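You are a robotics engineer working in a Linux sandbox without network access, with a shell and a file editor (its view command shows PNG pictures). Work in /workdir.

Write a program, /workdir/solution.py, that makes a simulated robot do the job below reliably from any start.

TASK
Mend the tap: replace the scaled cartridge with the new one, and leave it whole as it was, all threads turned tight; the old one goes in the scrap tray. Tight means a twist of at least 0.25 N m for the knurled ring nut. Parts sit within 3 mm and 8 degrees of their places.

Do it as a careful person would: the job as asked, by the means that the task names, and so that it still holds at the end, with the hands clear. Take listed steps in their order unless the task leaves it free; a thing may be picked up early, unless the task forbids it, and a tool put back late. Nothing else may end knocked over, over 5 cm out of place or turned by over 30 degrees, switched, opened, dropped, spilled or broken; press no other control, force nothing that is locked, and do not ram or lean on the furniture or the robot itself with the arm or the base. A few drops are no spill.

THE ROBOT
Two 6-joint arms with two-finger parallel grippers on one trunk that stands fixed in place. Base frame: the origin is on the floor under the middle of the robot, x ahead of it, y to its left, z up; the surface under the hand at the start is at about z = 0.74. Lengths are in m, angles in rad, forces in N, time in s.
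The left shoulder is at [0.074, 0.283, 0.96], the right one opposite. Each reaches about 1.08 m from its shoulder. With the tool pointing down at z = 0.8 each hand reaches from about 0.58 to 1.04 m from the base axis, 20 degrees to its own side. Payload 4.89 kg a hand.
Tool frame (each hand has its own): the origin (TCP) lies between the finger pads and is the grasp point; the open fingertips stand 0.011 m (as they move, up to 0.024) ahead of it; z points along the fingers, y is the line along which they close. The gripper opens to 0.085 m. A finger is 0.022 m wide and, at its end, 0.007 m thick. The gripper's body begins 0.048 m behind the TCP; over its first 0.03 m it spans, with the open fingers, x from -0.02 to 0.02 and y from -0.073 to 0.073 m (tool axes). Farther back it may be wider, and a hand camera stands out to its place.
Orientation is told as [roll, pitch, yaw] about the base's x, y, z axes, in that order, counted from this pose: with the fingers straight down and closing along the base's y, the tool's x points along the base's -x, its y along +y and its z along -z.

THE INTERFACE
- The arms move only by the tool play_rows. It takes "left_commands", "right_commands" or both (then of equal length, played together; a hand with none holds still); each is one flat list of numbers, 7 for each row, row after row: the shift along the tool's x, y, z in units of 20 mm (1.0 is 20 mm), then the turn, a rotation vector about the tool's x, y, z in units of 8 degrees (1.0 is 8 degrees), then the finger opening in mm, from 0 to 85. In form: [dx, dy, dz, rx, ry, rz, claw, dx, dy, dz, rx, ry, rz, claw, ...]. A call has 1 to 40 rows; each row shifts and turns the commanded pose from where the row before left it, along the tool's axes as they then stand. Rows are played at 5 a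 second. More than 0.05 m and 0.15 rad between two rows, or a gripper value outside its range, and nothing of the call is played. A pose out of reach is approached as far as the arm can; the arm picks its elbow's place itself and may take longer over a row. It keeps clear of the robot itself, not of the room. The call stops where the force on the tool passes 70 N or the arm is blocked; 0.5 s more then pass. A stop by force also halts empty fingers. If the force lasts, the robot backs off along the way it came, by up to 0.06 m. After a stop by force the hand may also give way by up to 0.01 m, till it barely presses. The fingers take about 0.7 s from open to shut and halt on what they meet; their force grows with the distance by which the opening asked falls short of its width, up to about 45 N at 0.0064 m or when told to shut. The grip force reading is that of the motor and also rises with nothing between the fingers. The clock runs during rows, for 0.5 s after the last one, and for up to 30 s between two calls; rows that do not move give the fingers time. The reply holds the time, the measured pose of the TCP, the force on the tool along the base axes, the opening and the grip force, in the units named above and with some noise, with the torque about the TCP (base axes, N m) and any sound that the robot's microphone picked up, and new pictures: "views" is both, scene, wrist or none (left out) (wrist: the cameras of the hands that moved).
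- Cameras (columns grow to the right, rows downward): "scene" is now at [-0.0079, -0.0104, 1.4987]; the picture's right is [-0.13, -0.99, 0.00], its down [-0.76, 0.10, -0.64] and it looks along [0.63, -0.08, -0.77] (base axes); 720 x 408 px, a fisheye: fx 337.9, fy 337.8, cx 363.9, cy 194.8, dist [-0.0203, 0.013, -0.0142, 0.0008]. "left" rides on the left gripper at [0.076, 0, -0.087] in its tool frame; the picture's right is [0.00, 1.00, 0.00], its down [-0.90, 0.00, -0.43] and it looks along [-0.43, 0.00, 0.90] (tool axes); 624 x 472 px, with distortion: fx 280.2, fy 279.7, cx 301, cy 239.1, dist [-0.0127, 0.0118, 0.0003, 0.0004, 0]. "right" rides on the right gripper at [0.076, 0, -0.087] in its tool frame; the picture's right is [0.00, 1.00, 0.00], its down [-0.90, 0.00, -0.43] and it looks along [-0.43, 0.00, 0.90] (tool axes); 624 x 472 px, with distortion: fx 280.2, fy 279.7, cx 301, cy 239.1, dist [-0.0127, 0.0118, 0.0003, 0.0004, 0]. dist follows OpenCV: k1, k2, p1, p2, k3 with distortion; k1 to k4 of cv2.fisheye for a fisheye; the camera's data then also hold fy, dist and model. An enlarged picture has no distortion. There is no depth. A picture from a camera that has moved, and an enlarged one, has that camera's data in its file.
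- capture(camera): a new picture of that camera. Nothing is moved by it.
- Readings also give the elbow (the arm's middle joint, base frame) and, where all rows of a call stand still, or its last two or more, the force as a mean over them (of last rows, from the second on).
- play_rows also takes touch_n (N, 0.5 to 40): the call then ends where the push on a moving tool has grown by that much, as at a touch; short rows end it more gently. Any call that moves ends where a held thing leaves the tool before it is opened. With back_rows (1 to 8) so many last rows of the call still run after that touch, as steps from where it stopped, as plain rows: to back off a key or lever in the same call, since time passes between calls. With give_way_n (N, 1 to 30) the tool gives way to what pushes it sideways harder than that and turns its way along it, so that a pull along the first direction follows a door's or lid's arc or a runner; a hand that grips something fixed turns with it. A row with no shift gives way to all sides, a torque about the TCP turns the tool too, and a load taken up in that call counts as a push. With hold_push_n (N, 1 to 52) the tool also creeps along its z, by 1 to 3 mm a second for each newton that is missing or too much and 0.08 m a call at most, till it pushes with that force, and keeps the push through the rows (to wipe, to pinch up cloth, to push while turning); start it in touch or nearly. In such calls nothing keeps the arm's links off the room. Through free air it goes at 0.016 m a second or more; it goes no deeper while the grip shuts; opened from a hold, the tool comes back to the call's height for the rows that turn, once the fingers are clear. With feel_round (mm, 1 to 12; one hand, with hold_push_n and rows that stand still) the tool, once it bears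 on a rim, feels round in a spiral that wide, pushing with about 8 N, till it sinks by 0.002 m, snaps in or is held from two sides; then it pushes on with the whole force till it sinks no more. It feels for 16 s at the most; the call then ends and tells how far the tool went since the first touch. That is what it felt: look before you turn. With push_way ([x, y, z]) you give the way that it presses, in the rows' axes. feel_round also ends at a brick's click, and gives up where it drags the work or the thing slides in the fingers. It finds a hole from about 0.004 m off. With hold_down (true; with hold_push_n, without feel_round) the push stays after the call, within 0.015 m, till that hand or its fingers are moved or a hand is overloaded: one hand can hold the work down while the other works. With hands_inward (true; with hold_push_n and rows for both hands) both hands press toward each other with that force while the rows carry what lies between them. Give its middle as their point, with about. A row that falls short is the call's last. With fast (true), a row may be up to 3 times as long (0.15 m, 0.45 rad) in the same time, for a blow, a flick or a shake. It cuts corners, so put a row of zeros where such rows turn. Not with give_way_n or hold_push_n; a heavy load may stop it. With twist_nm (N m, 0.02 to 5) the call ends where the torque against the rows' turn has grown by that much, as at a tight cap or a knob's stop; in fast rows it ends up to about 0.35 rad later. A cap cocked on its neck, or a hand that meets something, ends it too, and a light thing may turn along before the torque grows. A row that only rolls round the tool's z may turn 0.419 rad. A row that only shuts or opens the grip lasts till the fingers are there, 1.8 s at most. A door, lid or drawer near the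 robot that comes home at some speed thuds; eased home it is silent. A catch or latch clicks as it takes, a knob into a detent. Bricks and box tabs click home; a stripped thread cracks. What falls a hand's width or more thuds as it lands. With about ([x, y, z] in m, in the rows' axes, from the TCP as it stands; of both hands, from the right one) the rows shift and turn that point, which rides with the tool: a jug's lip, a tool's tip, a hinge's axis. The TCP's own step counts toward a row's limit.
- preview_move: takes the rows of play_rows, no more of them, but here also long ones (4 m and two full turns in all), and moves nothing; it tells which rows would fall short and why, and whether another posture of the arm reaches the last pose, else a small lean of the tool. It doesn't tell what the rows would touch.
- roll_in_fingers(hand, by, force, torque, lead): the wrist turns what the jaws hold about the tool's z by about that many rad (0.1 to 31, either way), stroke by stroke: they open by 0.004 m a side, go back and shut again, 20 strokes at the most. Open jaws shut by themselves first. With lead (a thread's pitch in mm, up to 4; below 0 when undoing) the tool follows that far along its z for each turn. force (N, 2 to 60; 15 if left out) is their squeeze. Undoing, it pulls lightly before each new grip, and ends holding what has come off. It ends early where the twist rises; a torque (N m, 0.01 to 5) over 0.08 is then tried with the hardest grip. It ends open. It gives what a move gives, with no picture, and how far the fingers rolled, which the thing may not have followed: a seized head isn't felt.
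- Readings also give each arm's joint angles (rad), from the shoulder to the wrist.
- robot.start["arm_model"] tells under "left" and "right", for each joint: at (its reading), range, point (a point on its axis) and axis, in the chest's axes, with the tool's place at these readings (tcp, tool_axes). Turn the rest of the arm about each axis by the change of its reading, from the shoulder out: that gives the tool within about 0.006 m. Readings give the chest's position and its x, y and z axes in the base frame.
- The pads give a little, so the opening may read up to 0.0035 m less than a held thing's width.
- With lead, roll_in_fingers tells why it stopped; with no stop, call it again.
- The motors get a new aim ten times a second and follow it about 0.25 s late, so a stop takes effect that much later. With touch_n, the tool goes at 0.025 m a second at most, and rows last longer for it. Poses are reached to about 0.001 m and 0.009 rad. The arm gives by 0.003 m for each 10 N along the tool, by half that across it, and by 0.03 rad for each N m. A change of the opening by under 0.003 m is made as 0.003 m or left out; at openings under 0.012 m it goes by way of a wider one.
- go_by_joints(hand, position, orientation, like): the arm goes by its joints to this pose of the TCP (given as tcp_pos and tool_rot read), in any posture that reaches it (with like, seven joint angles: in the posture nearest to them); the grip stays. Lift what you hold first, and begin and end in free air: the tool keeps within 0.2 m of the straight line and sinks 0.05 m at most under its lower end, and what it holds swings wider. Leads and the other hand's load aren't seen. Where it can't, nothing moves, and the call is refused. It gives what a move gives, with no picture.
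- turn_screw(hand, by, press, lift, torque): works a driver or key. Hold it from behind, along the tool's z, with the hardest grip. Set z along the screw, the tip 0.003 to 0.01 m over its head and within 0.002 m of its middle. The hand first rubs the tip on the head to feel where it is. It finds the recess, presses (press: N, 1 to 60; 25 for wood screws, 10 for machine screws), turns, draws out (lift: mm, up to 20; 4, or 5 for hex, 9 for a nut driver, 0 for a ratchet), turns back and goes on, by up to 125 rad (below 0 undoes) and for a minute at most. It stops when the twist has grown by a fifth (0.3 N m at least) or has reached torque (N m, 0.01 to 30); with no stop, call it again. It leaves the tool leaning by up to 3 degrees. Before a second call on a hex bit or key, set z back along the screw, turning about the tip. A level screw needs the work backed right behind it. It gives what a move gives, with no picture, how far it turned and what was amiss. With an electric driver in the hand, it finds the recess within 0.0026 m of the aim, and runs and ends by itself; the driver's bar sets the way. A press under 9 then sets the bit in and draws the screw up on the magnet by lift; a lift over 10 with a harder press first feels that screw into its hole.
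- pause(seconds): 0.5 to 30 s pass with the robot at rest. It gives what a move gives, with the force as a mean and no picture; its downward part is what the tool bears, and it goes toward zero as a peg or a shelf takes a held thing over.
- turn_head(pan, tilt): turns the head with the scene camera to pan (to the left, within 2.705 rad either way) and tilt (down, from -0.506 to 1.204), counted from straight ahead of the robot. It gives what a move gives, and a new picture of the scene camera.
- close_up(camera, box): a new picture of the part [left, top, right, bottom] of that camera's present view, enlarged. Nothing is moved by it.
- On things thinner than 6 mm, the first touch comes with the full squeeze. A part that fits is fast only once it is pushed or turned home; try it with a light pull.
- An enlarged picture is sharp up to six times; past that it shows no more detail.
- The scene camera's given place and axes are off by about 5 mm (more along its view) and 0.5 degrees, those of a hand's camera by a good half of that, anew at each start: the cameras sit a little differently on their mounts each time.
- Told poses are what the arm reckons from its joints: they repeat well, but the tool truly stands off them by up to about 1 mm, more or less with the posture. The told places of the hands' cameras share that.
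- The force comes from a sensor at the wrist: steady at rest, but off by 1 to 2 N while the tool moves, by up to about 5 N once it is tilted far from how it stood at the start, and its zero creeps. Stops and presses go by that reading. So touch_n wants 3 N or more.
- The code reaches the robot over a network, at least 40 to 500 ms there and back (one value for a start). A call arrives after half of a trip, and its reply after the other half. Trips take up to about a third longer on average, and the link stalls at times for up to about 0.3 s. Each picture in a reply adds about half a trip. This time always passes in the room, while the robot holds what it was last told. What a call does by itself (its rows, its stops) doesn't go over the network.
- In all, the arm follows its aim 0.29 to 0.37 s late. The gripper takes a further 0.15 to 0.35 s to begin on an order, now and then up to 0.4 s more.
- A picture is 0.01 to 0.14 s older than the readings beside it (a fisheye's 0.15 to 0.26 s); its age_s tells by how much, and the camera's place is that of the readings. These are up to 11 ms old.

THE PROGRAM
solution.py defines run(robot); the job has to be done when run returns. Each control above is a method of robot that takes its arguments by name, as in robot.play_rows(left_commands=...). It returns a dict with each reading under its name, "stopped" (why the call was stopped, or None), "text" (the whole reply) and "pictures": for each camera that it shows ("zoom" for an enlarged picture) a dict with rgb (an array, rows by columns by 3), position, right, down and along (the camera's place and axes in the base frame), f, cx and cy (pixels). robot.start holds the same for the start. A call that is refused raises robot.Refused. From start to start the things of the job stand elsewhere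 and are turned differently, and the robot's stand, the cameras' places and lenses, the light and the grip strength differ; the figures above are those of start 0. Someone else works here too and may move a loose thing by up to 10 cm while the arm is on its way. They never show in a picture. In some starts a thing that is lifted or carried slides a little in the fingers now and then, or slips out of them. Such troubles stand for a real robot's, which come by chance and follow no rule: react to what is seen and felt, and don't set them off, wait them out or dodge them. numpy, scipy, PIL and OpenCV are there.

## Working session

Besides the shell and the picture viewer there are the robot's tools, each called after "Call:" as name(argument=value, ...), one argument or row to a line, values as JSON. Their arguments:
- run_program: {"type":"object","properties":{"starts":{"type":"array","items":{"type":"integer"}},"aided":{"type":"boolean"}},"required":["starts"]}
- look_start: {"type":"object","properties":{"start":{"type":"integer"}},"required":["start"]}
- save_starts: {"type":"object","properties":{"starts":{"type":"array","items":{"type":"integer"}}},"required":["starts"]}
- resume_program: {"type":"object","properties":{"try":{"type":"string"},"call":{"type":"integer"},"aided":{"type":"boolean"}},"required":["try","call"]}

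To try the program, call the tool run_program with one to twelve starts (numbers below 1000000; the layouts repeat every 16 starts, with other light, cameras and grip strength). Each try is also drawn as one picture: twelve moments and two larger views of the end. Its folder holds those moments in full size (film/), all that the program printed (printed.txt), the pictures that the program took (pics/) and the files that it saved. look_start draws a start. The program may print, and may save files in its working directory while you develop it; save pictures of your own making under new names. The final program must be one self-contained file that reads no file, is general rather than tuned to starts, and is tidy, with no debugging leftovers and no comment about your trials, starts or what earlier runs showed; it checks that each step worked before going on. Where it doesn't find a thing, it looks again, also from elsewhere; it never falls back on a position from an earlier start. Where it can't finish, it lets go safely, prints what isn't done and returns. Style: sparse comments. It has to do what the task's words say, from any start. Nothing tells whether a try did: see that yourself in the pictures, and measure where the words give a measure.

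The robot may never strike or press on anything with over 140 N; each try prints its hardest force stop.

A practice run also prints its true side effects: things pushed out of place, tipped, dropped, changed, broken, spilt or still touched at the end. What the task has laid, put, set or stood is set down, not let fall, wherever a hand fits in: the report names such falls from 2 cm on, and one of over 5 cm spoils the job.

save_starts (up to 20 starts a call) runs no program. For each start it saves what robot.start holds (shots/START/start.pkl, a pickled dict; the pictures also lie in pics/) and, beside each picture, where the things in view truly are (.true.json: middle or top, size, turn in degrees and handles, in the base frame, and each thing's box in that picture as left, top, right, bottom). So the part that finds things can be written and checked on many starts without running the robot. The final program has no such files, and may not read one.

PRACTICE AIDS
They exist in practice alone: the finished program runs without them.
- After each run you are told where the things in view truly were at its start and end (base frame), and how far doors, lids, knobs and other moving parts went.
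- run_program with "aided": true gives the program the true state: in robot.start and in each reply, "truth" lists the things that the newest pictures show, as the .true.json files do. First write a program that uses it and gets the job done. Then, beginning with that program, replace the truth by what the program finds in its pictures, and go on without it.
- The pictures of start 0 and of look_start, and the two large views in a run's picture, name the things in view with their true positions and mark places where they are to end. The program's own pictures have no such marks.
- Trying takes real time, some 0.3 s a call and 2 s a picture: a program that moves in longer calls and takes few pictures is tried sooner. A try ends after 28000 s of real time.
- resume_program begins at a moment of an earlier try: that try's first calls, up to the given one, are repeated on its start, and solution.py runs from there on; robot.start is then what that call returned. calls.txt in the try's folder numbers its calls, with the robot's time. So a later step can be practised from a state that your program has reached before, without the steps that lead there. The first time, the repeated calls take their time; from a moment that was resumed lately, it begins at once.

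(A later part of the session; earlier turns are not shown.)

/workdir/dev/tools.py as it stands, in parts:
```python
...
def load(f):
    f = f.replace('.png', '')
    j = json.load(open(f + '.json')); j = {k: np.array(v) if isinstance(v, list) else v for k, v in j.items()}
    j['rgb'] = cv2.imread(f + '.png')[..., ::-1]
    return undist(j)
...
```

```bash
cd /workdir && cat dev/m0.py && echo ------- && cat dev/tools.py && echo ------- && cat dev/g2.py && echo ------ && cat dev/g3.py && echo ------ && cat dev/g4.py
```

```text
def rectangle(x0, x1, y, z):
    return [(x0, y, z), (x1, y, z), (x1, -y, z), (x0, -y, z), (x0, y, z)]


def mirrored(*lines):
    return [[(x, side * y, z) for x, y, z in line] for line in lines for side in (-1, 1)]


def pan(x, y, z, corner):
    walls = [((s * (x - 1), 0, z / 2), (2, 2 * y, z), 0) for s in (-1, 1)] + [((0, s * (y - 1), z / 2), (2 * x, 2, z), 0) for s in (-1, 1)]
    lines = [[(s * x, corner - y, z), (s * x, y - corner, z)] for s in (-1, 1)] + mirrored([(corner - x, y, z), (x - corner, y, z)])
    return Shape(boxes=walls + [((0, 0, 2), (2 * x, 2 * y, 4), 0)], lines=lines, step=4)


TAP = Shape(tubes=[(0, 32, 25, 29), (0, 27.5, 25, 100), (18, 27.5, 100, 112), (18, 21, 112, 125)],
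            boxes=[((10, 0, 12.5), (150, 160, 25), 0), ((65, 0, 83), (92, 28, 16), 8)],
            rims=[(32, 27), (27.5, 112)], walls=[(27.5, 30, 112)],
            lines=[rectangle(-65, 85, 80, 25), rectangle(-65, 85, 80, 0)], step=3)
LEVER = Shape(tubes=[(0, 24, 1, 22), (0, 22.6, 0, 23.3), (0, 13, 23, 26)], boxes=[((53, 0, 24), (67, 20.6, 6.4), 8)],
              rims=[(22.8, 0), (24, 1.2), (22.7, 23.3), (2.5, 27.5, 6, 4), (2.5, 27.5, 6, -4)], walls=[(24, 1, 21)],
              lines=[rectangle(-4.8, 4.8, 4.8, 0)] + [[(23, 9.9, z), (x, 9.9, z + 8.8), (x, -9.9, z + 8.8), (23, -9.9, z)] for x, z in ((86.2, 16.5), (85.3, 23.1))])
DOME = Shape(tubes=[(25.5, 27.5, 0, 29), (23.5, 26, 29, 32), (20, 24, 32, 34.5), (13.3, 21, 34.5, 36.5)],
             rims=[(27.5, 0), (25.5, 0), (27.3, 29), (13.3, 37)], walls=[(27.5, 0, 29)])
NUT = Shape(tubes=[(21.2, 24, 0, 24), (12.7, 23, 22, 25.4)],
            rims=[(24, 0.3), (21.8, 0), (24, 24), (22.6, 25.4), (12.7, 25.4), (12.7, 22)], walls=[(24.2, 1, 24)])
CARTRIDGE = Shape(tubes=[(0, 17.5, 0, 37), (0, 12.3, 37, 46)], boxes=[((0, 0, 55), (9, 9, 18), 0), ((19, 0, 26), (3.4, 6, 18), 0)],
                  rims=[(17.5, 0.5), (17.1, 36.4), (12.5, 36.8), (12.3, 45.5)], walls=[(17.5, 1, 36), (12.5, 37, 45)],
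                  lines=[rectangle(-4.5, 4.5, 4.5, 64), rectangle(-4.5, 4.5, 4.5, 46)]
                  + mirrored([(4.5, 4.5, 46), (4.5, 4.5, 64)], [(-4.5, 4.5, 46), (-4.5, 4.5, 64)], [(20.4, 0, 35), (20.4, 3, 35), (20.4, 3, 17), (20.4, 0, 17)], [(17.3, 3, 17), (17.3, 3, 35)]), step=1.5)
DISH = pan(55, 55, 11, 10)
TRAY = pan(70, 60, 27, 12)
-------
import json, pickle, glob, cv2, numpy as np
np.set_printoptions(precision=2, suppress=True, linewidth=200)
def load(f):
    f = f.replace('.png', '')
    j = json.load(open(f + '.json')); j = {k: np.array(v) if isinstance(v, list) else v for k, v in j.items()}
    j['rgb'] = cv2.imread(f + '.png')[..., ::-1]
    return undist(j)
def undist(j):
    if 'dist' not in j: return j
    j = dict(j); K = np.array([[j['f'], 0, j['cx']], [0, j['fy'], j['cy']], [0, 0, 1.]]); N = K.copy(); N[1, 1] = j['f']
    size = j['rgb'].shape[1::-1]
    m = (cv2.fisheye if j['model'] == 'fisheye' else cv2).initUndistortRectifyMap(K, np.array(j.pop('dist'), float), np.eye(3), N, size, cv2.CV_32FC1)
    j['rgb'] = cv2.remap(np.ascontiguousarray(j['rgb']), *m, cv2.INTER_CUBIC, borderMode=cv2.BORDER_REPLICATE)
    return j
def draw(view, items, k=1, edges=False, crop=None, text=''):
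    im = cv2.resize(view.rgb[..., ::-1], None, fx=k, fy=k, interpolation=cv2.INTER_CUBIC)
    if edges:
        for (u, v), s in zip(view.edges, view.strength):
            im[min(int((v+.5)*k), im.shape[0]-1), min(int((u+.5)*k), im.shape[1]-1)] = (255, int(255*(1-s)), 0)
    allp = []
    for shape, pose in items:
        P, T = shape.outline(pose, view.camera.p)
        if not len(P): continue
        q = view.match(P, T, 0.0002)[2]
        for (u, v), s in zip(view.project(P), q):
            if abs(u) < 5e3 and abs(v) < 5e3: cv2.circle(im, (int(((u+.5)*k-.5)*16), int(((v+.5)*k-.5)*16)), 20, (0, 255, 0) if s > .25 else (0, 0, 255), -1, cv2.LINE_AA, 4); allp.append((u*k, v*k))
    if crop:
        a = np.array(allp); c = (a.min(0)+a.max(0))/2; s = crop/(1.15*(a.max(0)-a.min(0)).max())
        im = cv2.warpAffine(im, np.array([[s, 0, crop/2-s*c[0]], [0, s, crop/2-s*c[1]]]), (crop, crop), flags=cv2.INTER_LINEAR)
    im = np.ascontiguousarray(im); cv2.putText(im, text, (3, 13), 0, .45, (255, 0, 255), 1)
    return im
def sheet(ims, cols, out='/workdir/tmp/m.png'):
    H = max(i.shape[0] for i in ims); W = max(i.shape[1] for i in ims)
    M = np.zeros((-(-len(ims)//cols)*H, cols*W, 3), np.uint8)
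    for k, i in enumerate(ims): M[k//cols*H:k//cols*H+i.shape[0], k%cols*W:k%cols*W+i.shape[1]] = i
    cv2.imwrite(out, M)
-------
import sys; sys.path.insert(0,'/workdir/dev')
from vis import *; from tools import *
R0=np.diag([-1.,1,-1])
def tool(s,h): return Pose(s[h+'_tcp_pos'],Rotation.from_euler('xyz',s[h+'_tool_rot']).as_matrix()@R0)
def fingers(w=42.65,tip=11):
    L=[]
    for s in(-1,1):
        L+=[[(-11,s*w,tip-3),(-11,s*w,tip-35)],[(-8,s*w,tip),(8,s*w,tip)],[(11,s*(w+1.2),tip-3),(11,s*(w+1.2),tip-36)],[(11,s*(w+7),tip-3),(11,s*(w+7),tip-15)],[(9.5,s*(w+1),tip-.8),(9.5,s*(w+6),tip-.8)]]
    return Shape(boxes=[((0,0,-100),(1,1,1),0)],lines=L,step=1)
if __name__=='__main__':
    ims=[]
    for n,h in((7,'left'),(7,'right'),(1,'left'),(13,'left')):
        s=pickle.load(open(f'shots/{n}/start.pkl','rb')); v=View(undist(s['pictures'][h])); T=tool(s,h)
        c=T.inv*v.camera; print(c.p*1000,Rotation.from_matrix(c.R).as_euler('zyx',degrees=True),v.f,v.middle,s[h+'_opening'])
        S=fingers()
        sc,p=search([v],S,[T],[.008,.008,.008],.001,[.005]*3+[.005]*3,axes=v.camera.R,keep=3)
        print(sc,(p.p-T.p)@v.camera.R*1000)
        ims.append(draw(v,[(S,p)],4,False)[4*255:4*400,4*140:4*340])
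    sheet(ims,2)
------
from g2 import *
MOUNT=Pose([.076,0,-.087],turn(y=-25.5*DEG)@turn(z=90*DEG))
def tips(w): return 0.011 + np.sqrt(0.0575**2 - (0.037 - (0.085 - w)/2)**2) - 0.044
def cal(pic,w,rot=.005):
    v=View(pic); T=v.camera*MOUNT.inv; S=fingers(w*500,tips(w)*1000)
    sc,p=search([v],S,[T],[.008,.008,.012],.001,[.005]*3+[rot]*3,axes=v.camera.R,keep=3)
    return np.r_[sc,(p.p-T.p)@v.camera.R*1000,Rotation.from_matrix(p.R@T.R.T).as_rotvec()@v.camera.R/DEG]
if __name__=='__main__':
    A=pickle.load(open('runs/015_start7/shots.pkl','rb'))
    for s in A[:9:2]+A[3:4]:
        t=s['L' if s['hand']=='left' else 'H']; c=Pose(*t[:2]).inv*View(s['pic']).camera; print(s['hand'],c.p*1000,Rotation.from_matrix(c.R).as_euler('zyx',degrees=True))
    for f in('412_right','418_right','419_zoom','434_left','442_left'): print(f,cal(load('runs/016_start7/pics/'+f),.0803))
    for f in('000_left','000_right','007_left'): print(f,cal(load('runs/014_start7/pics/'+f),.0852))
    R=[]
    for n in sorted(int(x.split('/')[1]) for x in glob.glob('shots/*')):
        s=pickle.load(open(f'shots/{n}/start.pkl','rb'))
        for h in('left','right'): R.append(cal(undist(s['pictures'][h]),.0852))
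        if n<12: print(n,R[-2],R[-1],s['left_opening'],s['pictures']['left']['f'],s['pictures']['right']['f'])
    print(np.mean(R,0),np.std(R,0),np.min(R,0),np.max(R,0))
------
from g3 import *
def corr(n,h,gap=42.8):
    s=pickle.load(open(f'shots/{n}/start.pkl','rb')); v=View(undist(s['pictures'][h])); T=Pose(s[h+'_tcp_pos'],(v.camera*MOUNT.inv).R)
    sc,p=search([v],fingers(gap),[T],[.008,.008,.012],.001,[.005]*3+[.001,.001,.005],axes=v.camera.R,keep=3)
    return v.camera.inv*T*p.inv*v.camera
def rect(x,y,z,x0=0): return [(x0+x,y,z),(x0+x,-y,z),(x0-x,-y,z),(x0-x,y,z),(x0+x,y,z)]
if __name__=='__main__':
  ims=[]
  for n,ax,yaw in((7,(.8162,.013),-10),(1,(.835,.0105),4),(3,(.679,.133),-21),(5,(.863,.129),-57)):
    C=corr(n,'left')
    for f in sorted(glob.glob(f'runs/014_start{n}/pics/*left.png'))[1:6]+(['runs/016_start7/pics/434_left.png','runs/016_start7/pics/442_left.png'] if n==7 else []):
        v=View(load(f),C); g=Pose([*ax,.74],turn(z=yaw*DEG))
        S=Shape(tubes=[(0,27.5,25,150)],boxes=[((0,0,12.5),(130,160,25),0)],lines=[rect(65,80,25),rect(65,80,0)],step=3)
        sc,p=search([v],S,[g],[.004,.004,.008],.001,[.005]*3+[1e-4,1e-4,.05])
        if sc>.3: print(n,f[-12:],round(sc,2),(p.p-g.p)@g.R*1000,round(p.yaw/DEG-yaw,2),round(norm(v.camera.p-g.p),2))
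        if '016' in f or '007' in f: ims.append(draw(v,[(S,p)],3,False,500,f[-12:]))
  sheet(ims,3)
```

```bash
cd /workdir && cat dev/lib0.py && echo ------- && cat dev/aided1.py && echo ------- && cat dev/g8.py
```

```text
import numpy as np, cv2, pickle
from scipy.spatial.transform import Rotation as Rot
R0 = np.diag([-1.0, 1.0, -1.0])
def Rz(a): return Rot.from_euler('z', a).as_matrix()
def rpy2R(r): return Rot.from_euler('xyz', r).as_matrix() @ R0
def R2rpy(R): return Rot.from_matrix(R @ R0).as_euler('xyz')
def down(yaw, pitch=0.0): return Rz(yaw) @ Rot.from_euler('y', pitch).as_matrix() @ R0
np.set_printoptions(precision=4, suppress=True, linewidth=200)
class Arm:
    def __init__(s, robot, hand):
        s.robot, s.hand = robot, hand
        s.take(robot.start if hand+'_tcp_pos' in robot.start else robot.pause(seconds=0.5)); s.claw = 0 if s.gf > 10 else min(85, s.open*1000); s.sync()
    def sync(s): s.pc, s.Rc = s.p.copy(), s.R.copy()
    def take(s, r):
        h = s.hand
        s.r = r
        s.p = np.array(r[h+'_tcp_pos']); s.R = rpy2R(r[h+'_tool_rot']); s.rpy=np.array(r[h+'_tool_rot'])
        s.F = np.array(r[h+'_wrist_force']); s.M = np.array(r[h+'_moment'])
        s.open = r[h+'_opening']; s.gf = r[h+'_gripper_force']; s.q = np.array(r[h+'_joint angles'])
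        return r
    def show(s, tag=''):
        print(f"[{s.r['time_s']:.1f}] {tag} p={s.p} d={np.round((s.p-s.pc)*1000,1)} rpy={s.rpy} F={s.F} M={s.M} o={s.open} gf={s.gf} q7={s.q[6]} stop={str(s.r['stopped'])[:90]}", {k: v for k, v in s.r.items() if not k.startswith(('left_', 'right_', 'chest', 'head', 'left joints', 'right joints', 'hardest', 'stops so', 'stopped in')) and k not in ('text', 'stopped', 'time_s', 'pictures', 'truth', 'arm_model')} or '')
    def play(s, rows, **kw):
        flat = [float(v) for r in rows for v in r]
        r = s.take(s.robot.play_rows(**{s.hand+'_commands': flat}, **kw))
        for row in rows:
            s.pc = s.pc + s.Rc @ np.array(row[:3])*0.02; s.Rc = s.Rc @ Rot.from_rotvec(np.radians(np.array(row[3:6])*8)).as_matrix()
        if r['stopped'] and 'as was asked' in r['stopped']: s.pc[2] = s.p[2]
        elif r['stopped'] or 'hold_push_n' in kw or 'give_way_n' in kw: s.sync()
        if r['stopped'] and 'as was asked' not in r['stopped']: print('STOP', r['stopped'])
        if 'heard' in r: print('HEARD', r['time_s'], r['heard'])
        return r
    def roll(s, **kw):
        r = s.take(s.robot.roll_in_fingers(hand=s.hand, **kw)); s.sync(); s.claw = 0 if s.gf > 10 else min(85, s.open*1000); s.show('roll'); return r
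    def rows_to(s, p, R, step=0.04, astep=0.14, p0=None, R0_=None):
        p0 = s.pc if p0 is None else p0; Ra = s.Rc if R0_ is None else R0_
        p = np.array(p, float)
        rv = Rot.from_matrix(Ra.T @ R).as_rotvec()
        n = max(1, int(np.ceil(max(np.linalg.norm(p-p0)/step, np.linalg.norm(rv)/astep))))
        rows = []; Rc = Ra
        for i in range(n):
            rows.append(list(Rc.T @ (p-p0)/n/0.02) + list(np.degrees(rv/n)/8) + [s.claw])
            Rc = Rc @ Rot.from_rotvec(rv/n).as_matrix()
        return rows
    def move(s, p, R=None, step=0.04, astep=0.14, claw=None, **kw):
        if claw is not None: s.claw = claw
        rows = s.rows_to(p, s.Rc if R is None else R, step, astep)
        for i in range(0, len(rows), 40):
            r = s.play(rows[i:i+40], **kw)
            if r['stopped']: break
        return r
    def go(s, p, R=None, **kw):
        R = s.Rc if R is None else R
        r = s.move(p, R, **kw)
        if not r['stopped'] and (np.linalg.norm(s.p - p) > 0.001 or Rot.from_matrix(s.R.T @ R).magnitude() > 0.015):
            s.sync(); r = s.move(p, R)
        return r
    def grip(s, mm, n=1):
        s.claw = mm
        return s.play([[0]*6+[mm]]*n)
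    def cam_pose(s, target, dist, yaw, pitch, off=0.0):
        R = down(yaw, pitch)
        a = np.radians(25.5) - off
        along = R @ np.array([-np.sin(a), 0, np.cos(a)])
        c = np.array(target) - dist*along
        return c - R @ np.array([0.076, 0, -0.087]), R
def project(pic, P):
    d = np.asarray(P, float) - pic['position']
    z = d @ pic['along']
    return np.stack([pic['cx'] + pic['f']*(d @ pic['right'])/z, pic['cy'] + pic['f']*(d @ pic['down'])/z], -1)
def zoom(robot, cam, pic, P, size):
    u, v = project(pic, P)
    h = pic['f']*size/np.linalg.norm(np.array(P)-pic['position'])/2
    box = [int(max(0,u-h*1.32)), int(max(0,v-h)), int(min(624,u+h*1.32)), int(min(472,v+h))]
    return robot.close_up(camera=cam, box=box)['pictures']['zoom']
def truth(r, name):
    t = r.get('truth')
    if isinstance(t, dict): t = t.get('things')
    for x in t or []:
        if x['name'] == name: return x
def tips(w): return 0.011 + np.sqrt(0.0575**2 - (0.037 - (0.085 - w)/2)**2) - 0.044
def snap(A, P, size):
    R = A.R; a = np.radians(25.5)
    pic = dict(position=A.p + R @ [0.076, 0, -0.087], right=R[:, 1], down=R @ [-np.cos(a), 0, -np.sin(a)], along=R @ [-np.sin(a), 0, np.cos(a)], f=280, cx=301, cy=239)
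    return zoom(A.robot, A.hand, pic, P, size)
def tr(A, names=('mixer', 'knurled', 'scaled')):
    r = A.robot.capture(camera=A.hand)
    print('      ', *[(t['name'][:7], t['centre'], t['yaw'], t['tilt'], t['foot_top_z']) for t in r['truth'] if t['name'].startswith(tuple(names)) and 'tilt' in t])
    return r
def at(xy, z): return np.array([xy[0], xy[1], z])
def creep(L, n, fmax, step=0.002):
    for i in range(n):
        L.play([[0, 0, step/0.04, 0, 0, 0, L.claw]]*2); L.show('push')
        if L.F[2] > fmax: break
-------
T = 0.74
class Lost(Exception): pass
def u(a): return np.array([np.cos(a), np.sin(a)])
def run(robot):
    L = Arm(robot, 'left'); H = Arm(robot, 'right'); L.claw = H.claw = 85
    W = {}
    def upd(r, tag=''):
        for t in r['truth']:
            if 'tilt' not in t: continue
            o = W.get(t['name'])
            if o is None or np.linalg.norm(np.subtract(o['centre'], t['centre'])) > 0.0015 or abs(o['yaw']-t['yaw']) > 1.5 or abs(o['tilt']-t['tilt']) > 1:
                print('      T', tag, t['name'], t['centre'], t['yaw'], t['tilt'], t['foot_top_z'])
            W[t['name']] = t
    def see(A, tag=''): upd(robot.capture(camera=A.hand), tag)
    def pose(n):
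        t = W[n]; a = np.radians(t['yaw'] - 90)
        off = {'mixer tap': 0.023, 'tap lever': 0.0315, 'new cartridge': 0.0016, 'scaled cartridge': 0.0016}.get(n, 0)
        return np.array(t['centre'][:2]) - off*u(a), a
    def inhand(A, n, tag):
        see(A, tag); xy, a = pose(n)
        print('   INHAND', tag, n, np.round(A.R.T @ (at(xy, W[n]['foot_top_z'][0]) - A.p)*1000, 1), 'yaw', round(np.degrees(a - A.rpy[2])), 'tilt', W[n]['tilt'], 'o', A.open, A.gf)
        if A.open < 0.02: raise Lost
    def carry(A, p, R=None, **kw):
        r = A.go(p, R, **kw)
        if r['stopped'] or A.open < 0.02: A.show('carry'); raise Lost
    upd(robot.start); upd(robot.turn_head(pan=0, tilt=0.8))
    ax, yaw = pose('mixer tap')
    L.go(at(ax - [0.08, -0.03], 1.09) if False else at([0.72, 0.2], 1.1), down(0)); L.go(at(ax, 0.945), down(yaw)); see(L, 'arrive')
    ax, yaw = pose('mixer tap'); D = down(yaw); L.go(at(ax, 0.945), D)
    spots = []
    def spot(lever=False):
        best = None
        for x in np.arange(0.6, 0.95, 0.01):
            for y in np.arange(-0.2, 0.48, 0.01):
                q = np.array([x, y])
                if np.hypot(x-0.06, y-0.42) > 0.84 or x < W['leaflet']['centre'][0] + 0.27: continue
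                ok = True
                for qq in ([q, q + 0.06*u(yaw)] if lever else [q]):
                    for o, d in [(ax, 0.165), (pose('white spares dish')[0], 0.13), (pose('scrap tray')[0], 0.15)] + [(s_, 0.095) for s_ in spots]:
                        ok &= np.linalg.norm(qq - o) > d
                c = np.linalg.norm(q - ax)
                if ok and (best is None or c < best[0]): best = c, q
        spots.append(best[1])
        if lever: spots.append(best[1] + 0.06*u(yaw))
        return best[1]
    def pull(A, n):
        z0 = A.p[2]; f0 = A.F[2]; peak = 0
        for i in range(22):
            A.play([[0, 0, -0.05, 0, 0, 0, 0]]); peak = max(peak, f0 - A.F[2])
            if A.p[2] > z0 + 0.003 and f0 - A.F[2] < 4: break
        A.show('pulled'); print('PULL', n, round(peak, 1), 'grip', A.gf)
    def put(A, P, z, n):
        carry(A, at(P, 0.94)); carry(A, at(P, z+0.02), step=0.03); inhand(A, n, 'at table')
        A.move(at(P, z-0.01), step=0.003, touch_n=4); A.show('down'); A.grip(75); A.move(at(P, 0.94))
    try:
        phi = min(np.radians(-105), yaw - np.radians(70)); Rh = down(phi + np.pi, -np.radians(35))
        tip = at(ax + 0.05*u(phi), 0.765)
        H.go(at(ax + 0.25*u(phi), 1.0), down(phi + np.pi), claw=0); H.go(tip - 0.1*Rh[:, 2], Rh); H.go(tip - 0.024*Rh[:, 2] + [0, 0, 0.02]); H.show()
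        H.move(H.pc - [0, 0, 0.04], step=0.004, touch_n=6); H.show('base')
        H.move(H.pc - [0, 0, 0.008], step=0.004); H.show('hold'); robot.capture(camera='scene')
        park = {}
        for n, seat, g in (('tap lever', 0.89, 0.0232), ('chrome dome', 0.852, 0.0253)):
            L.go(at(ax, 0.94), D, claw=72); see(L, 'before'); L.go(at(ax, seat+g), D, step=0.01); L.grip(0); L.show(n)
            pull(L, n); carry(L, at(ax, 0.94), D, step=0.01); inhand(L, n, 'lifted')
            park[n] = spot(n == 'tap lever'); put(L, park[n], T+g, n)
        H.sync(); H.go(tip - 0.15*Rh[:, 2]); H.go([0.55, -0.35, 1.05], down(0), claw=70)
        n = 'knurled ring nut'
        L.go(at(ax, 0.94), D); see(L, 'before'); ax, yaw = pose('mixer tap'); D = down(yaw)
        mid = L.rpy[2] - L.q[6]; y0 = yaw + np.round((mid - 2.618 - yaw)/0.5236)*0.5236
        L.go(at(ax, 0.879), D, step=0.01, claw=62)
        k = int(np.ceil(abs(y0 - yaw)/0.4)); L.play([[0, 0, 0, 0, 0, -np.degrees(y0-yaw)/8/k, 62]]*k)
        for st in range(6):
            L.grip(0); L.show('nut'); f0 = L.F[2]; z0 = L.pc[2]
            if st == 0:
                for i in range(4): L.play([[0, 0, 0, 0, 0, -0.15, 0]]); L.show('break')
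            L.play([[0, 0, -0.15, 0, 0, 0, 0]] + [[0, 0, -0.1*300/360/13, 0, 0, -300/8/13, 0]]*13); L.show('turned')
            if f0 - L.F[2] < 4: break
            L.move(at(ax, z0+0.00167)); L.grip(62); L.play([[0, 0, 0, 0, 0, 300/8/13, 62]]*13)
        carry(L, at(ax, 0.94), step=0.01); inhand(L, n, 'lifted'); carry(L, at(ax, 0.94), down(yaw+1)); carry(L, at(ax, 0.94), D)
        park[n] = spot(); put(L, park[n], T+0.0245, n)
        n = 'scaled cartridge'
        L.go(at(ax, 0.94), D, claw=55); see(L, 'before'); L.go(at(ax, 0.8905), D, step=0.01); L.grip(0); L.show(n)
        pull(L, n); carry(L, at(ax, 0.94), D, step=0.01); inhand(L, n, 'lifted')
        carry(L, at(ax + [-0.05, -0.13], 0.92)); inhand(L, n, 'carried')
        P = ax + [-0.1, -0.15]; carry(L, at(P, 0.92)); L.move(at(P, 0.78), step=0.005, touch_n=4); L.grip(60); L.go(at(P, 0.94))
        for n, seat, g in (('new cartridge', 0.84, 0.051), ('knurled ring nut', 0.8605, 0.0245), ('chrome dome', 0.852, 0.0253), ('tap lever', 0.89, 0.0232)):
            P, a = pose(n)
            if n[0] in 'kc': a = yaw
            L.go(at(P, 0.94), down(a), claw=78); L.go(at(P, 0.84)); see(L, 'before')
            P, a = pose(n); z = W[n]['foot_top_z'][0] + g
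            if n[0] in 'kc': a = yaw
            L.go(at(P, 0.84), down(a)); L.go(at(P, z), step=0.015); see(L, 'at grip'); L.grip(0); L.show(n)
            carry(L, at(P, 0.94), step=0.03); inhand(L, n, 'lifted'); carry(L, at(ax, 0.94), D)
            if n[0] == 'k': carry(L, at(ax, 0.94), down(yaw+1)); carry(L, at(ax, 0.94), down(mid+2.618))
            inhand(L, n, 'over tap')
            ax, yaw = pose('mixer tap'); q = ax + L.p[:2] - pose(n)[0]
            if np.linalg.norm(q-ax) < 0.0015: q = ax
            L.go(at(q, 0.94)); L.move(at(q, seat+g-0.004), step=0.003, touch_n=4); L.show('touch'); print('TOUCH', n, round((L.p[2]-seat-g)*1000, 1))
            if L.p[2] > seat+g+0.011: raise Lost
            if n[0] == 'k':
                L.play([[0, 0, 0.1, 0, 0, 0, 0]]*2)
                for st in range(6):
                    r = L.play([[0, 0, 0.1*300/360/13, 0, 0, 300/8/13, 0]]*13, twist_nm=0.3); L.show('screwed')
                    if r['stopped']: break
                    L.grip(62); L.pc[2] = L.p[2]; L.play([[0, 0, 0, 0, 0, -300/8/13, 62]]*13); L.grip(0)
            else:
                for i in range(14):
                    r = L.play([[0, 0, 0.1, 0, 0, 0, 0]])
                    if 'heard' in r or L.F[2] > (25 if n[0] == 'n' else 50): break
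                L.show('pushed'); print('PUSH', n, L.F[2], round((L.p[2]-seat-g)*1000, 1), r.get('heard'))
            L.move(at(L.pc, L.p[2])); L.grip(75); L.sync(); L.go(at(ax, 0.94)); L.go(at(ax, 0.94), down(yaw-1) if n[0] == 'k' else D); see(L, 'fitted')
        print('ALL DONE')
    except Lost:
        print('LOST', n); robot.pause(seconds=3); see(L, 'lost'); upd(robot.capture(camera='scene'), 'lost')
-------
from g5 import *
v=View(load('runs/016_start7/pics/432_zoom')); p=Pose([.547,.311,.74],Z(1))
px=lambda u,w:np.array([u/2,(w+420)/2])
for uv,z in((px(560,245),1.005),(px(484,505),.743),(px(165,510),.743),(px(590,517),.742),(px(52,525),.742),(px(601,329),.742),(px(453,277),.94),(px(87,282),.94),(px(453,277),.95),(px(87,282),.95)): print(p.inv(v.on_level(uv,z))*1000)
ims=[]
for n in (0,1,3,4,5,8,9,12,15,16,18,19,21,22,24,25,28,30,31,50):
    s=pickle.load(open(f'shots/{n}/start.pkl','rb')); v=View(undist(s['pictures']['scene']))
    y,x=np.meshgrid(np.arange(.75,-.75,-.01),np.arange(1.2,.3,-.01)); uv=v.project(np.stack([x,y,0*x+.74],-1)).astype(np.float32)
    o=cv2.remap(cv2.blur(v.rgb,(3,3)),uv[...,0],uv[...,1],cv2.INTER_LINEAR)
    c=np.log(o+8.); c-=c.mean(2,keepdims=True); c-=np.median(c[15:65,35:115].reshape(-1,3),0)
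    m=np.uint8(np.clip(norm(c,axis=2)/.3*255,0,255))
    ims.append(cv2.resize(np.hstack([o[...,::-1],cv2.applyColorMap(m,cv2.COLORMAP_JET)]),None,fx=1.35,fy=1.35))
    T={t['name']:t for t in (lambda t:t.get('things',t) if isinstance(t,dict) else t)(json.load(open(f'shots/{n}/pics/000_scene.true.json')))}
    g=lambda q:c[int((1.2-q[0])*100),int((.75-q[1])*100)]
    if n%3==0: print(n,g(T['scrap tray']['centre']),g(np.add(T['chrome dome']['centre'],[.03,-.055,0])),g(np.add(T['new cartridge']['centre'],[.015,.005,0])))
sheet(ims,4)
```

View /workdir/runs/016_start7/pics/432_zoom.png

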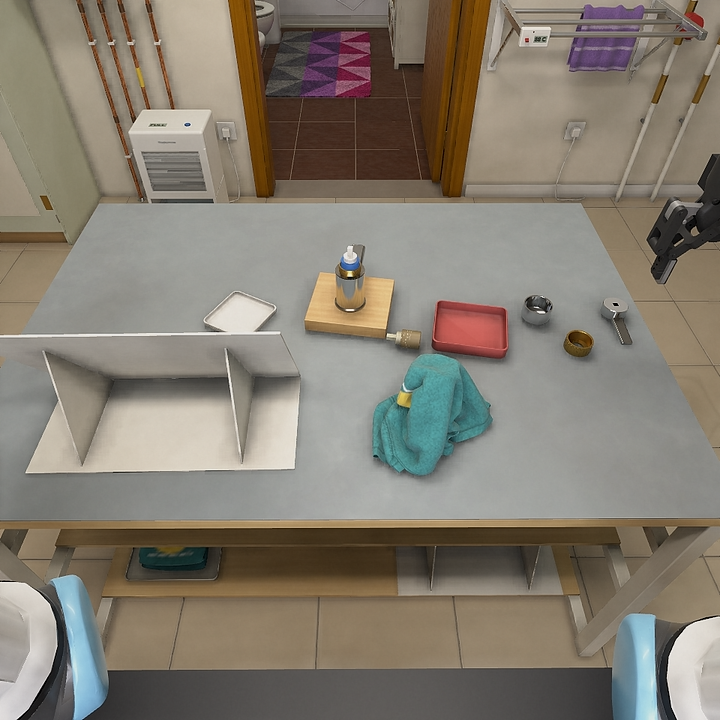

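View /workdir/start0/pics/000_scene.png

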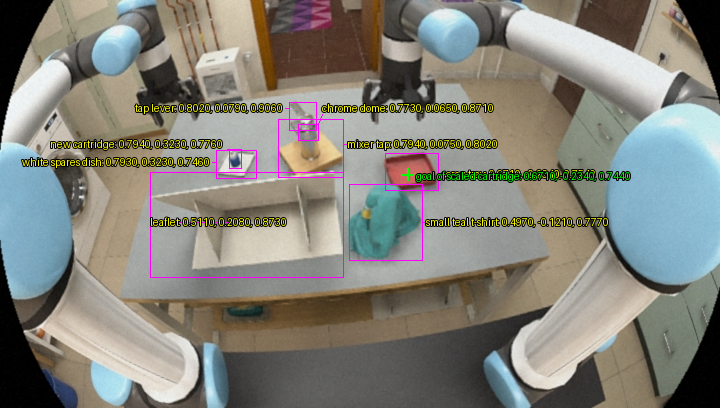

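```bash
cd /workdir && cat dev/g5.py && echo ------ && cat dev/e11.py && echo ----- && cat shots/0/pics/000_scene.true.json | head -c 3500; ls runs/016_start7/pics | head -50; python -c "
import pickle
s=pickle.load(open('shots/0/start.pkl','rb'))
print(s['arm_model']); print({k:v for k,v in s.items() if k not in ('arm_model','pictures','text')})"
```

```text
from g4 import *
import os
SH={'mixer tap':(TAP,(23,0,62.5)),'tap lever':(LEVER,(31.5,0,16)),'chrome dome':(DOME,(0,0,18.5)),'knurled ring nut':(NUT,(0,0,12.7)),'new cartridge':(CARTRIDGE,(1.6,0,32)),'scaled cartridge':(CARTRIDGE,(1.6,0,32))}
def tpose(name,c,R): return Pose(np.array(c)-R@np.array(SH[name][1])*MM,R)
Z=lambda d:turn(z=d*DEG); Y=lambda d:turn(y=d*DEG); X=lambda d:turn(x=d*DEG)
def dataset():
    A=pickle.load(open('runs/015_start7/shots.pkl','rb')); B=pickle.load(open('runs/016_start7/shots.pkl','rb'))
    C={h:corr(7,h) for h in('left','right')}; C0=corr(0,'left'); D={k:[] for k in SH}
    def add(name,s,R,c=None):
        c=c or [t['centre'] for t in s['truth'] if t['name']==name][0]
        D[name.replace('scaled','new')].append((View(s['pic'],C[s['hand']]),tpose(name,c,R),s['tag']))
    Rs=Z(45)@Y(90); I=np.eye(3)
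    for i,R in[(0,I),(1,I),(2,I),(3,I),(5,I),(6,Rs),(7,Rs),(8,X(180)),(9,X(180))]: add('chrome dome',A[i],R); add('knurled ring nut',A[i+10],R,[.715,-.421,.7527] if i>7 else None)
    for i,R in[(0,I),(1,I),(2,I),(3,Z(134)@Y(3)),(4,Z(134)@Y(3)),(5,Z(134)@Y(3)),(6,Z(45)@Y(3)),(7,Z(45)@Y(95)),(9,Y(183)),(10,Y(183))]: add('tap lever',B[i],R)
    for i in(11,12): add('scaled cartridge',B[i],Z(80)@Y(90)@Z(-100))
    for i in(13,14): add('new cartridge',B[i],Z(-10)); add('mixer tap',B[i],Z(-9.2))
    for f in('016','020','023'): D['new cartridge'].append((View(load(f'runs/003_start0/pics/{f}_zoom'),C0),Pose([.793,.323,.744],Z(-15)),f))
    for f in('434','442'): D['mixer tap'].append((View(load(f'runs/016_start7/pics/{f}_left'),C['left']),Pose([.815,.013,.74],Z(-9.2)),f))
    for f in('028','031'):
        v=View(load(f'runs/003_start0/pics/{f}_zoom'),C0); D['mixer tap'].append((v,Pose([.773,.065,.74],Z(25)),f)); D['tap lever'].append((v,Pose([.773,.065,.89],Z(25)),f))
    return D
if __name__=='__main__':
  import vis
  D=dataset(); ims=[]
  src=open('dev/m0.py').read(); spec={}
  exec(src,dict(Shape=lambda **k:k),spec) if False else None
  g=dict(Shape=lambda **k:k); exec(src,g)
  for name in sys.argv[1:]:
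    key=name; name=[n for n in SH if name.lower() in n][0]; S=SH[name][0]; fits=[]
    for v,gs,tag in D[name]:
        air=gs.p[2]>1
        sc,p=search([v],S,[gs*Pose(R=Z(a)) for a in ((0,) if key in('DOME','NUT','TAP') else range(-12,13,3) if key=='LEVER' else range(-30,31,5))],[.004,.004,.004*air],.001,[.003,.003,.003 if air else 3e-5]+[.03 if air or gs.tilt>.1 else .002]*2+[.1],keep=8)
        print(tag,round(sc,2),(p.p-gs.p)*1000,Rotation.from_matrix(gs.R.T@p.R).as_rotvec()/DEG); fits.append((v,p))
        ims.append(draw(v,[(S,p)],1.5,False,330,tag))
    k=g[key]; solid={x:k.get(x,()) for x in('tubes','boxes')}; solid['step']=k.get('step',2)
    prims=[('rims',r) for r in k.get('rims',())]+[('lines',[a,b]) for l in k.get('lines',()) for a,b in zip(l,l[1:])]
    o=np.arange(-2.4,2.5,.2); O=np.reshape(np.meshgrid(o,o),(2,-1)).T
    for kind,pr in prims:
        S1=Shape(**solid,**{kind:[pr]}); E=np.zeros(len(O)); N=0
        for v,p in fits:
            P,T=S1.outline(p,v.camera.p); ok=v.shows(P); P,T=P[ok],T[ok]
            if not len(P): continue
            t=T@p.R; b=np.array([0,0,1.]) if abs(t[0,2])<.7 else np.array([1.,0,0]); a=np.cross(t,b)
            Q=(P+((O[:,:1,None]*a+O[:,1:,None]*b)@p.R.T)*MM).reshape(-1,3)
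            E+=v.match(Q,np.tile(T,(len(O),1)),.0001)[2].reshape(len(O),-1).sum(1); N+=len(P)
        if N:
            E/=N; i=(E-.005*norm(O,axis=1)).argmax()
            if E[i]>E[len(O)//2]+.05: print('   ',pr,N,round(E[len(O)//2],2),'->',round(E[i],2),O[i] if kind=='rims' else O[i,0]*a[0]+O[i,1]*b)
  sheet(ims,5)
------
T = 0.74
def u(a): return np.array([np.cos(a), np.sin(a)])
def run(robot):
    import json
    L = Arm(robot, 'left'); H = Arm(robot, 'right'); L.claw = H.claw = 80
    log = []
    def shot(A, P, size, tag):
        R = A.R; a = np.radians(25.5)
        pic = dict(position=A.p + R @ [0.076, 0, -0.087], right=R[:, 1], down=R @ [-np.cos(a), 0, -np.sin(a)], along=R @ [-np.sin(a), 0, np.cos(a)], f=280, cx=301, cy=239)
        uu, v = project(pic, P); h = pic['f']*size/np.linalg.norm(np.array(P)-pic['position'])/2
        r = robot.close_up(camera=A.hand, box=[int(max(0,uu-h*1.32)), int(max(0,v-h)), int(min(624,uu+h*1.32)), int(min(472,v+h))])
        log.append(dict(tag=tag, pic=r['pictures']['zoom'], truth=r.get('truth'), L=(L.p, L.R, L.open), H=(H.p, H.R, H.open), hand=A.hand))
        pickle.dump(log, open('shots.pkl', 'wb'))
    az = np.radians(45); d = at(u(az), 0); P = np.array([0.56, 0.02, 1.15])
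    RH = down(az, -np.pi/2); RL = down(az, np.pi/2)
    def where(A, n):
        t = truth(robot.capture(camera=A.hand), n); print(t); return np.array(t['centre'][:2]), np.radians(t['yaw'] - 90)
    L.go([0.8, 0.3, 1.02]); L.go([0.86, 0.36, 0.92]); c, yaw = where(L, 'tap lever'); xy = c - 0.0315*u(yaw); n = 'lever'
    L.go(at(xy, 0.84), down(yaw), claw=78); shot(L, at(c, 0.76), 0.16, n+' table'); L.go(at(xy, 0.84), down(yaw+1.5)); shot(L, at(c, 0.76), 0.14, n+' table2'); L.go(at(xy, 0.84), down(yaw))
    L.go(at(xy, T+0.0232), step=0.015); L.grip(0); L.show('grip'); shot(L, L.p, 0.12, n+' gripped')
    for w in (44, 46.4, 42, 45.5, 0, 46.0):
        L.grip(w, 3); L.show(f'ask {w}')
    L.go(at(xy, 0.9)); L.go([0.74, 0.2, 1.12]); L.go(P, down(az+np.pi/2)); shot(L, P, 0.12, n+' in hand'); shot(H, P + 0.03*at(u(az+np.pi/2), 0), 0.13, n+' side')
    H.go(P - 0.11*d + [0, 0, 0.075] + 0.03*at(u(az+np.pi/2), 0)); shot(H, P + 0.03*at(u(az+np.pi/2), 0), 0.12, n+' level')
    H.go(P - 0.18*d); L.go(P, down(az)); shot(H, P, 0.1, n+' side2')
    L.go(P, RL); L.show('opposed')
    H.go(P - 0.07*d + [0, 0, 0.04]); shot(H, P - [0, 0, 0.03], 0.14, n+' bottom straight')
    G = P - 0.01*d + [0, 0, -0.055]
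    H.go(G - 0.07*d); r = H.go(G, step=0.005, touch_n=6); H.show('approach')
    H.grip(0); H.show('grip'); L.grip(80); L.go(P + 0.06*d); L.show('left away'); shot(H, H.p + [0, 0, 0.03], 0.14, n+' right hand')
    H.go(G - 0.08*d - [0, 0.05, 0]); H.go([0.65, -0.25, 1.1], down(az)); L.go([0.7, 0.2, 1.12], down(0))
    spot = (0.76, -0.52)
    H.go(at(spot, 0.9), down(0)); H.go(at(spot, 0.8)); H.move(at(spot, 0.74), step=0.004, touch_n=4); H.show('down'); H.grip(80); H.sync()
    H.go(at(spot, 0.85)); c, yaw = where(H, 'tap lever'); shot(H, at(c, 0.75), 0.15, n+' upside down'); H.go(at(spot, 0.85), down(2.0)); shot(H, at(c, 0.75), 0.15, n+' upside down 2')
    H.go([0.78, -0.3, 1.05], down(0)); robot.capture(camera='right'); r = robot.close_up(camera='right', box=[0, 0, 624, 472]); print({k: (v if k != 'rgb' else v.shape) for k, v in r['pictures']['zoom'].items()})
    c = np.array([0.727, -0.089])
    H.go(at(c, 1.0), down(1.5)); H.go(at(c, 0.87), down(1.5)); shot(H, at(c, 0.758), 0.12, 'scaled side'); H.go(at(c, 0.95)); H.go(at(c, 0.95), down(0)); shot(H, at(c, 0.758), 0.12, 'scaled side2')
    H.go([0.5, -0.4, 1.1]); L.go([0.5, 0.5, 1.15])
    r = robot.close_up(camera='scene', box=[180, 80, 550, 330]); print({k: (v if k != 'rgb' else v.shape) for k, v in r['pictures']['zoom'].items()})
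    L.go([0.7, 0.25, 1.17]); robot.capture(camera='left')
    ax = [0.816, 0.013]; L.go(at(ax, 0.97) - [0.02, -0.02, 0]); L.go(at(ax, 0.94), down(np.radians(-10))); shot(L, at(ax, 0.87), 0.1, 'new on tap'); L.go(at(ax, 0.94), down(np.radians(110))); shot(L, at(ax, 0.87), 0.1, 'new on tap2'); robot.capture(camera='left')
-----
{"time_s": 0.0, "things": [{"name": "mixer tap", "centre": [0.794, 0.075, 0.802], "size": [0.16, 0.176, 0.125], "yaw": 116.0, "tilt": 0, "foot_top_z": [0.74, 0.865], "box": [278, 119, 343, 177]}, {"name": "new cartridge", "centre": [0.794, 0.323, 0.776], "size": [0.035, 0.038, 0.064], "yaw": 74.0, "tilt": 0, "foot_top_z": [0.744, 0.808], "box": [229, 149, 241, 168]}, {"name": "chrome dome", "centre": [0.773, 0.065, 0.871], "size": [0.055, 0.055, 0.037], "yaw": 116.0, "tilt": 0, "foot_top_z": [0.852, 0.889], "box": [298, 124, 318, 140]}, {"name": "tap lever", "centre": [0.802, 0.079, 0.906], "size": [0.048, 0.111, 0.032], "yaw": 116.0, "tilt": 0, "foot_top_z": [0.89, 0.922], "box": [289, 102, 316, 130]}, {"name": "tap scrap", "top": [0.671, -0.234, 0.744], "size": [0.134, 0.114], "yaw": 95.0}, {"name": "small teal t-shirt", "centre": [0.497, -0.121, 0.777], "corners": [[0.598, -0.147, 0.742], [0.493, -0.027, 0.747], [0.39, -0.099, 0.742], [0.493, -0.229, 0.748]], "top_z": 0.865, "own_corners": [[0.427, -0.122, 0.742], [0.481, -0.123, 0.741], [0.524, -0.216, 0.741], [0.437, -0.04, 0.745]], "lies_open": 0.2, "neck": [0.588, -0.128, 0.741], "box": [349, 184, 422, 260]}, {"name": "leaflet", "centre": [0.511, 0.208, 0.873], "size": [0.42, 0.193, 0.265], "yaw": 92.0, "tilt": 0, "foot_top_z": [0.74, 1.005], "box": [150, 172, 343, 277]}, {"name": "scrap tray", "centre": [0.671, -0.234, 0.754], "size": [0.14, 0.12, 0.028], "yaw": 95.0, "tilt": 0, "foot_top_z":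 [0.74, 0.768], "box": [385, 153, 438, 190]}, {"name": "white spares dish", "centre": [0.793, 0.323, 0.746], "size": [0.11, 0.11, 0.012], "yaw": 74.0, "tilt": 0, "foot_top_z": [0.74, 0.752], "box": [216, 150, 256, 178]}]}360_left.json
360_left.png
362_zoom.json
362_zoom.png
364_zoom.json
364_zoom.png
368_zoom.json
368_zoom.png
381_zoom.json
381_zoom.png
382_zoom.json
382_zoom.png
384_zoom.json
384_zoom.png
387_zoom.json
387_zoom.png
391_zoom.json
391_zoom.png
397_zoom.json
397_zoom.png
412_right.json
412_right.png
413_zoom.json
413_zoom.png
415_zoom.json
415_zoom.png
418_right.json
418_right.png
419_zoom.json
419_zoom.png
422_zoom.json
422_zoom.png
426_zoom.json
426_zoom.png
432_zoom.json
432_zoom.png
434_left.json
434_left.png
438_zoom.json
438_zoom.png
441_zoom.json
441_zoom.png
442_left.json
442_left.png
{'left': {'at': [-0.09791, 0.05166, 0.00017, 1.60902, 1.65946, 1.57062, -0.09704], 'range': [[-2.96706, 2.96706], [-1.65806, 1.95477], [0.0, 0.0], [0.03491, 2.86234], [-1.15192, 4.76475], [-2.96706, 2.96706], [-3.05433, 3.05433]], 'point': [[0.06, 0.42, 0.0], [0.0735, 0.2827, 0.0], [0.0735, 0.2827, 0.0], [0.0825, 0.4152, 0.4244], [0.4711, 0.4534, 0.3892], [0.4835, 0.327, 0.3892], [0.5829, 0.3367, 0.2891]], 'axis': [[0.0, 0.0, -1.0], [-0.0978, 0.9952, 0.0], [0.0, 0.0, 0.0], [-0.0978, 0.9952, 0.0], [0.0978, -0.9952, 0.0], [0.9952, 0.0978, -0.0012], [0.0012, 0.0003, 1.0]], 'slides': [False, False, False, False, False, False, False], 'tcp': [0.5827, 0.3367, 0.1471], 'tool_axes': [[-1.0, -0.0009, 0.0012], [-0.0009, 1.0, -0.0003], [-0.0012, -0.0003, -1.0]]}, 'right': {'at': [0.27157, 0.11781, 0.0, 1.627, 1.74585, 1.56975, 0.2707], 'range': [[-2.96706, 2.96706], [-1.65806, 1.95477], [0.0, 0.0], [0.03491, 2.86234], [-1.15192, 4.76475], [-2.96706, 2.96706], [-3.05433, 3.05433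]], 'point': [[0.06, -0.42, 0.0], [0.023, -0.2871, 0.0], [0.023, -0.2871, 0.0], [0.1062, -0.3999, 0.4221], [0.4782, -0.2963, 0.3542], [0.4441, -0.1739, 0.3542], [0.5405, -0.147, 0.2543]], 'axis': [[0.0, 0.0, 1.0], [-0.2683, 0.9633, 0.0], [0.0, 0.0, 0.0], [-0.2683, 0.9633, 0.0], [0.2683, -0.9633, 0.0], [-0.9633, -0.2683, -0.001], [0.0007, 0.0013, -1.0]], 'slides': [False, False, False, False, False, False, False], 'tcp': [0.5406, -0.1468, 0.1122], 'tool_axes': [[-1.0, -0.001, -0.0007], [-0.001, 1.0, 0.0013], [0.0007, 0.0013, -1.0]]}}
{'stopped': None, 'time_s': 0.0, 'left_tcp_pos': [0.5827, 0.3365, 1.1072], 'left_tool_rot': [0.0, 0.002, 0.0], 'left_wrist_force': [0.0, 0.1, 0.0], 'left_moment': [-0.02, 0.0, 0.0], 'left_opening': 0.0853, 'left_gripper_force': 0.0, 'left_joint angles': [-0.098, 0.052, 0.0, 1.609, 1.66, 1.571, -0.098], 'left_elbow': [0.083, 0.4151, 1.384], 'right_tcp_pos': [0.5404, -0.1468, 1.0723], 'right_tool_rot': [0.002, 0.0, 0.0], 'right_wrist_force': [0.0, -0.2, 0.0], 'right_moment': [0.02, 0.0, 0.0], 'right_opening': 0.0853, 'right_gripper_force': 0.1, 'right_joint angles': [0.272, 0.117, 0.0, 1.627, 1.745, 1.569, 0.271], 'right_elbow': [0.1061, -0.3998, 1.3819], 'chest position': [-0.0001, -0.0, 0.9598], 'chest axes': [[1.0, -0.0002, 0.0], [0.0002, 1.0, 0.0], [0.0, 0.0, 1.0]], 'head pan, tilt': [-0.133, 0.881]}
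```

```bash
cd /workdir && cat > dev/lay.py <<'EOF'
import json,glob,pickle,numpy as np
L={}
for d in glob.glob('/workdir/shots/*'):
    n=int(d.split('/')[-1])
    for f in glob.glob(d+'/pics/*.true.json'):
        for t in json.load(open(f))['things']: L.setdefault(n%16,{}).setdefault(t['name'],t)
def P(t,off=0):
    a=np.radians(t['yaw']-90); return np.r_[np.array(t['centre'][:2])-off*np.array([np.cos(a),np.sin(a)]),t['yaw']-90]
if __name__=='__main__':
    np.set_printoptions(precision=3,suppress=True,linewidth=220)
    for n in sorted(L):
        l=L[n]; print(n,'tap',P(l['mixer tap'],.023),'cart',P(l['new cartridge']),'tray',P(l['scrap tray']),'leaf',P(l['leaflet']),'shirt',l['small teal t-shirt']['centre'],l['small teal t-shirt']['top_z'],[k for k in l if k not in ('mixer tap','new cartridge','scrap tray','leaflet','small teal t-shirt','chrome dome','tap lever','tap scrap','white spares dish')])
    for d in sorted(glob.glob('/workdir/shots/*'))[:20]:
        s=pickle.load(open(d+'/start.pkl','rb')); print(d[-3:],s['left_tcp_pos'],s['right_tcp_pos'],s['chest position'],s['chest axes'][0],s['head pan, tilt'],s['pictures']['scene']['position'],s['pictures']['scene']['f'])
EOF
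python dev/lay.py; sed -i 's/^    if n%3==0: print.*$//' dev/g8.py; python dev/g8.py | tail -1
```

```text
0 tap [ 0.773  0.065 26.   ] cart [  0.794   0.323 -16.   ] tray [ 0.671 -0.234  5.   ] leaf [0.511 0.208 2.   ] shirt [0.497, -0.121, 0.777] 0.865 []
1 tap [0.835 0.01  4.   ] cart [  0.833   0.237 -10.   ] tray [ 0.781 -0.265 23.   ] leaf [0.501 0.142 0.   ] shirt [0.547, -0.221, 0.777] 0.865 []
2 tap [ 0.784 -0.044 -5.   ] cart [  0.734   0.188 -17.   ] tray [ 0.682 -0.253  8.   ] leaf [ 0.457  0.154 16.   ] shirt [0.447, -0.221, 0.777] 0.865 []
3 tap [  0.679   0.133 -21.   ] cart [  0.657   0.359 -20.   ] tray [  0.692  -0.179 -15.   ] leaf [ 0.406  0.329 -3.   ] shirt [0.397, -0.071, 0.777] 0.865 []
4 tap [  0.719  -0.005 -10.   ] cart [ 0.842  0.184 31.   ] tray [ 0.79  -0.235 38.   ] leaf [ 0.502  0.308 -4.   ] shirt [0.497, -0.121, 0.777] 0.865 []
5 tap [  0.863   0.129 -57.   ] cart [ 0.783  0.358 22.   ] tray [ 0.701 -0.171 31.   ] leaf [ 0.467  0.282 -3.   ] shirt [0.497, -0.071, 0.777] 0.865 []
6 tap [ 0.678 -0.022 28.   ] cart [  0.661   0.223 -18.   ] tray [ 0.615 -0.251 37.   ] leaf [0.357 0.107 9.   ] shirt [0.397, -0.221, 0.777] 0.865 []
7 tap [  0.816   0.013 -10.   ] cart [  0.803   0.233 -29.   ] tray [  0.754  -0.22  -10.   ] leaf [0.547 0.311 1.   ] shirt [0.547, -0.121, 0.777] 0.865 []
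8 tap [  0.744   0.157 -29.   ] cart [  0.769   0.372 -13.   ] tray [ 0.715 -0.088 -9.   ] leaf [0.503 0.291 4.   ] shirt [0.497, -0.071, 0.777] 0.865 []
9 tap [ 0.692 -0.003 -9.   ] cart [ 0.703  0.289 -8.   ] tray [ 0.69  -0.302 24.   ] leaf [0.422 0.213 6.   ] shirt [0.447, -0.171, 0.777] 0.865 []
10 tap [ 0.715 -0.004 22.   ] cart [ 0.744  0.201 -8.   ] tray [ 0.628 -0.196 -2.   ] leaf [ 0.428  0.238 -1.   ] shirt [0.447, -0.171, 0.777] 0.865 []
11 tap [  0.742  -0.132 -14.   ] cart [0.647 0.188 9.   ] tray [ 0.699 -0.346  6.   ] leaf [0.417 0.171 5.   ] shirt [0.397, -0.271, 0.777] 0.865 []
12 tap [ 0.739  0.072 10.   ] cart [ 0.771  0.295 -5.   ] tray [ 0.769 -0.108  0.   ] leaf [ 0.491  0.284 -2.   ] shirt [0.497, -0.121, 0.777] 0.865 []
13 tap [ 0.717 -0.114 13.   ] cart [  0.762   0.072 -16.   ] tray [ 0.792 -0.358 -5.   ] leaf [0.493 0.193 6.   ] shirt [0.497, -0.221, 0.777] 0.865 []
14 tap [  0.797   0.017 -47.   ] cart [ 0.797  0.331 35.   ] tray [  0.734  -0.24  -14.   ] leaf [ 0.499  0.242 -2.   ] shirt [0.497, -0.121, 0.777] 0.865 []
[-32.45 121.79 210.  ]Traceback (most recent call last):
  File "/workdir/dev/lay.py", line 12, in <module>
    l=L[n]; print(n,'tap',P(l['mixer tap'],.023),'cart',P(l['new cartridge']),'tray',P(l['scrap tray']),'leaf',P(l['leaflet']),'shirt',l['small teal t-shirt']['centre'],l['small teal t-shirt']['top_z'],[k for k in l if k not in ('mixer tap','new cartridge','scrap tray','leaflet','small teal t-shirt','chrome dome','tap lever','tap scrap','white spares dish')])
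                                                                                       ~^^^^^^^^^^^^^^
KeyError: 'scrap tray'
```

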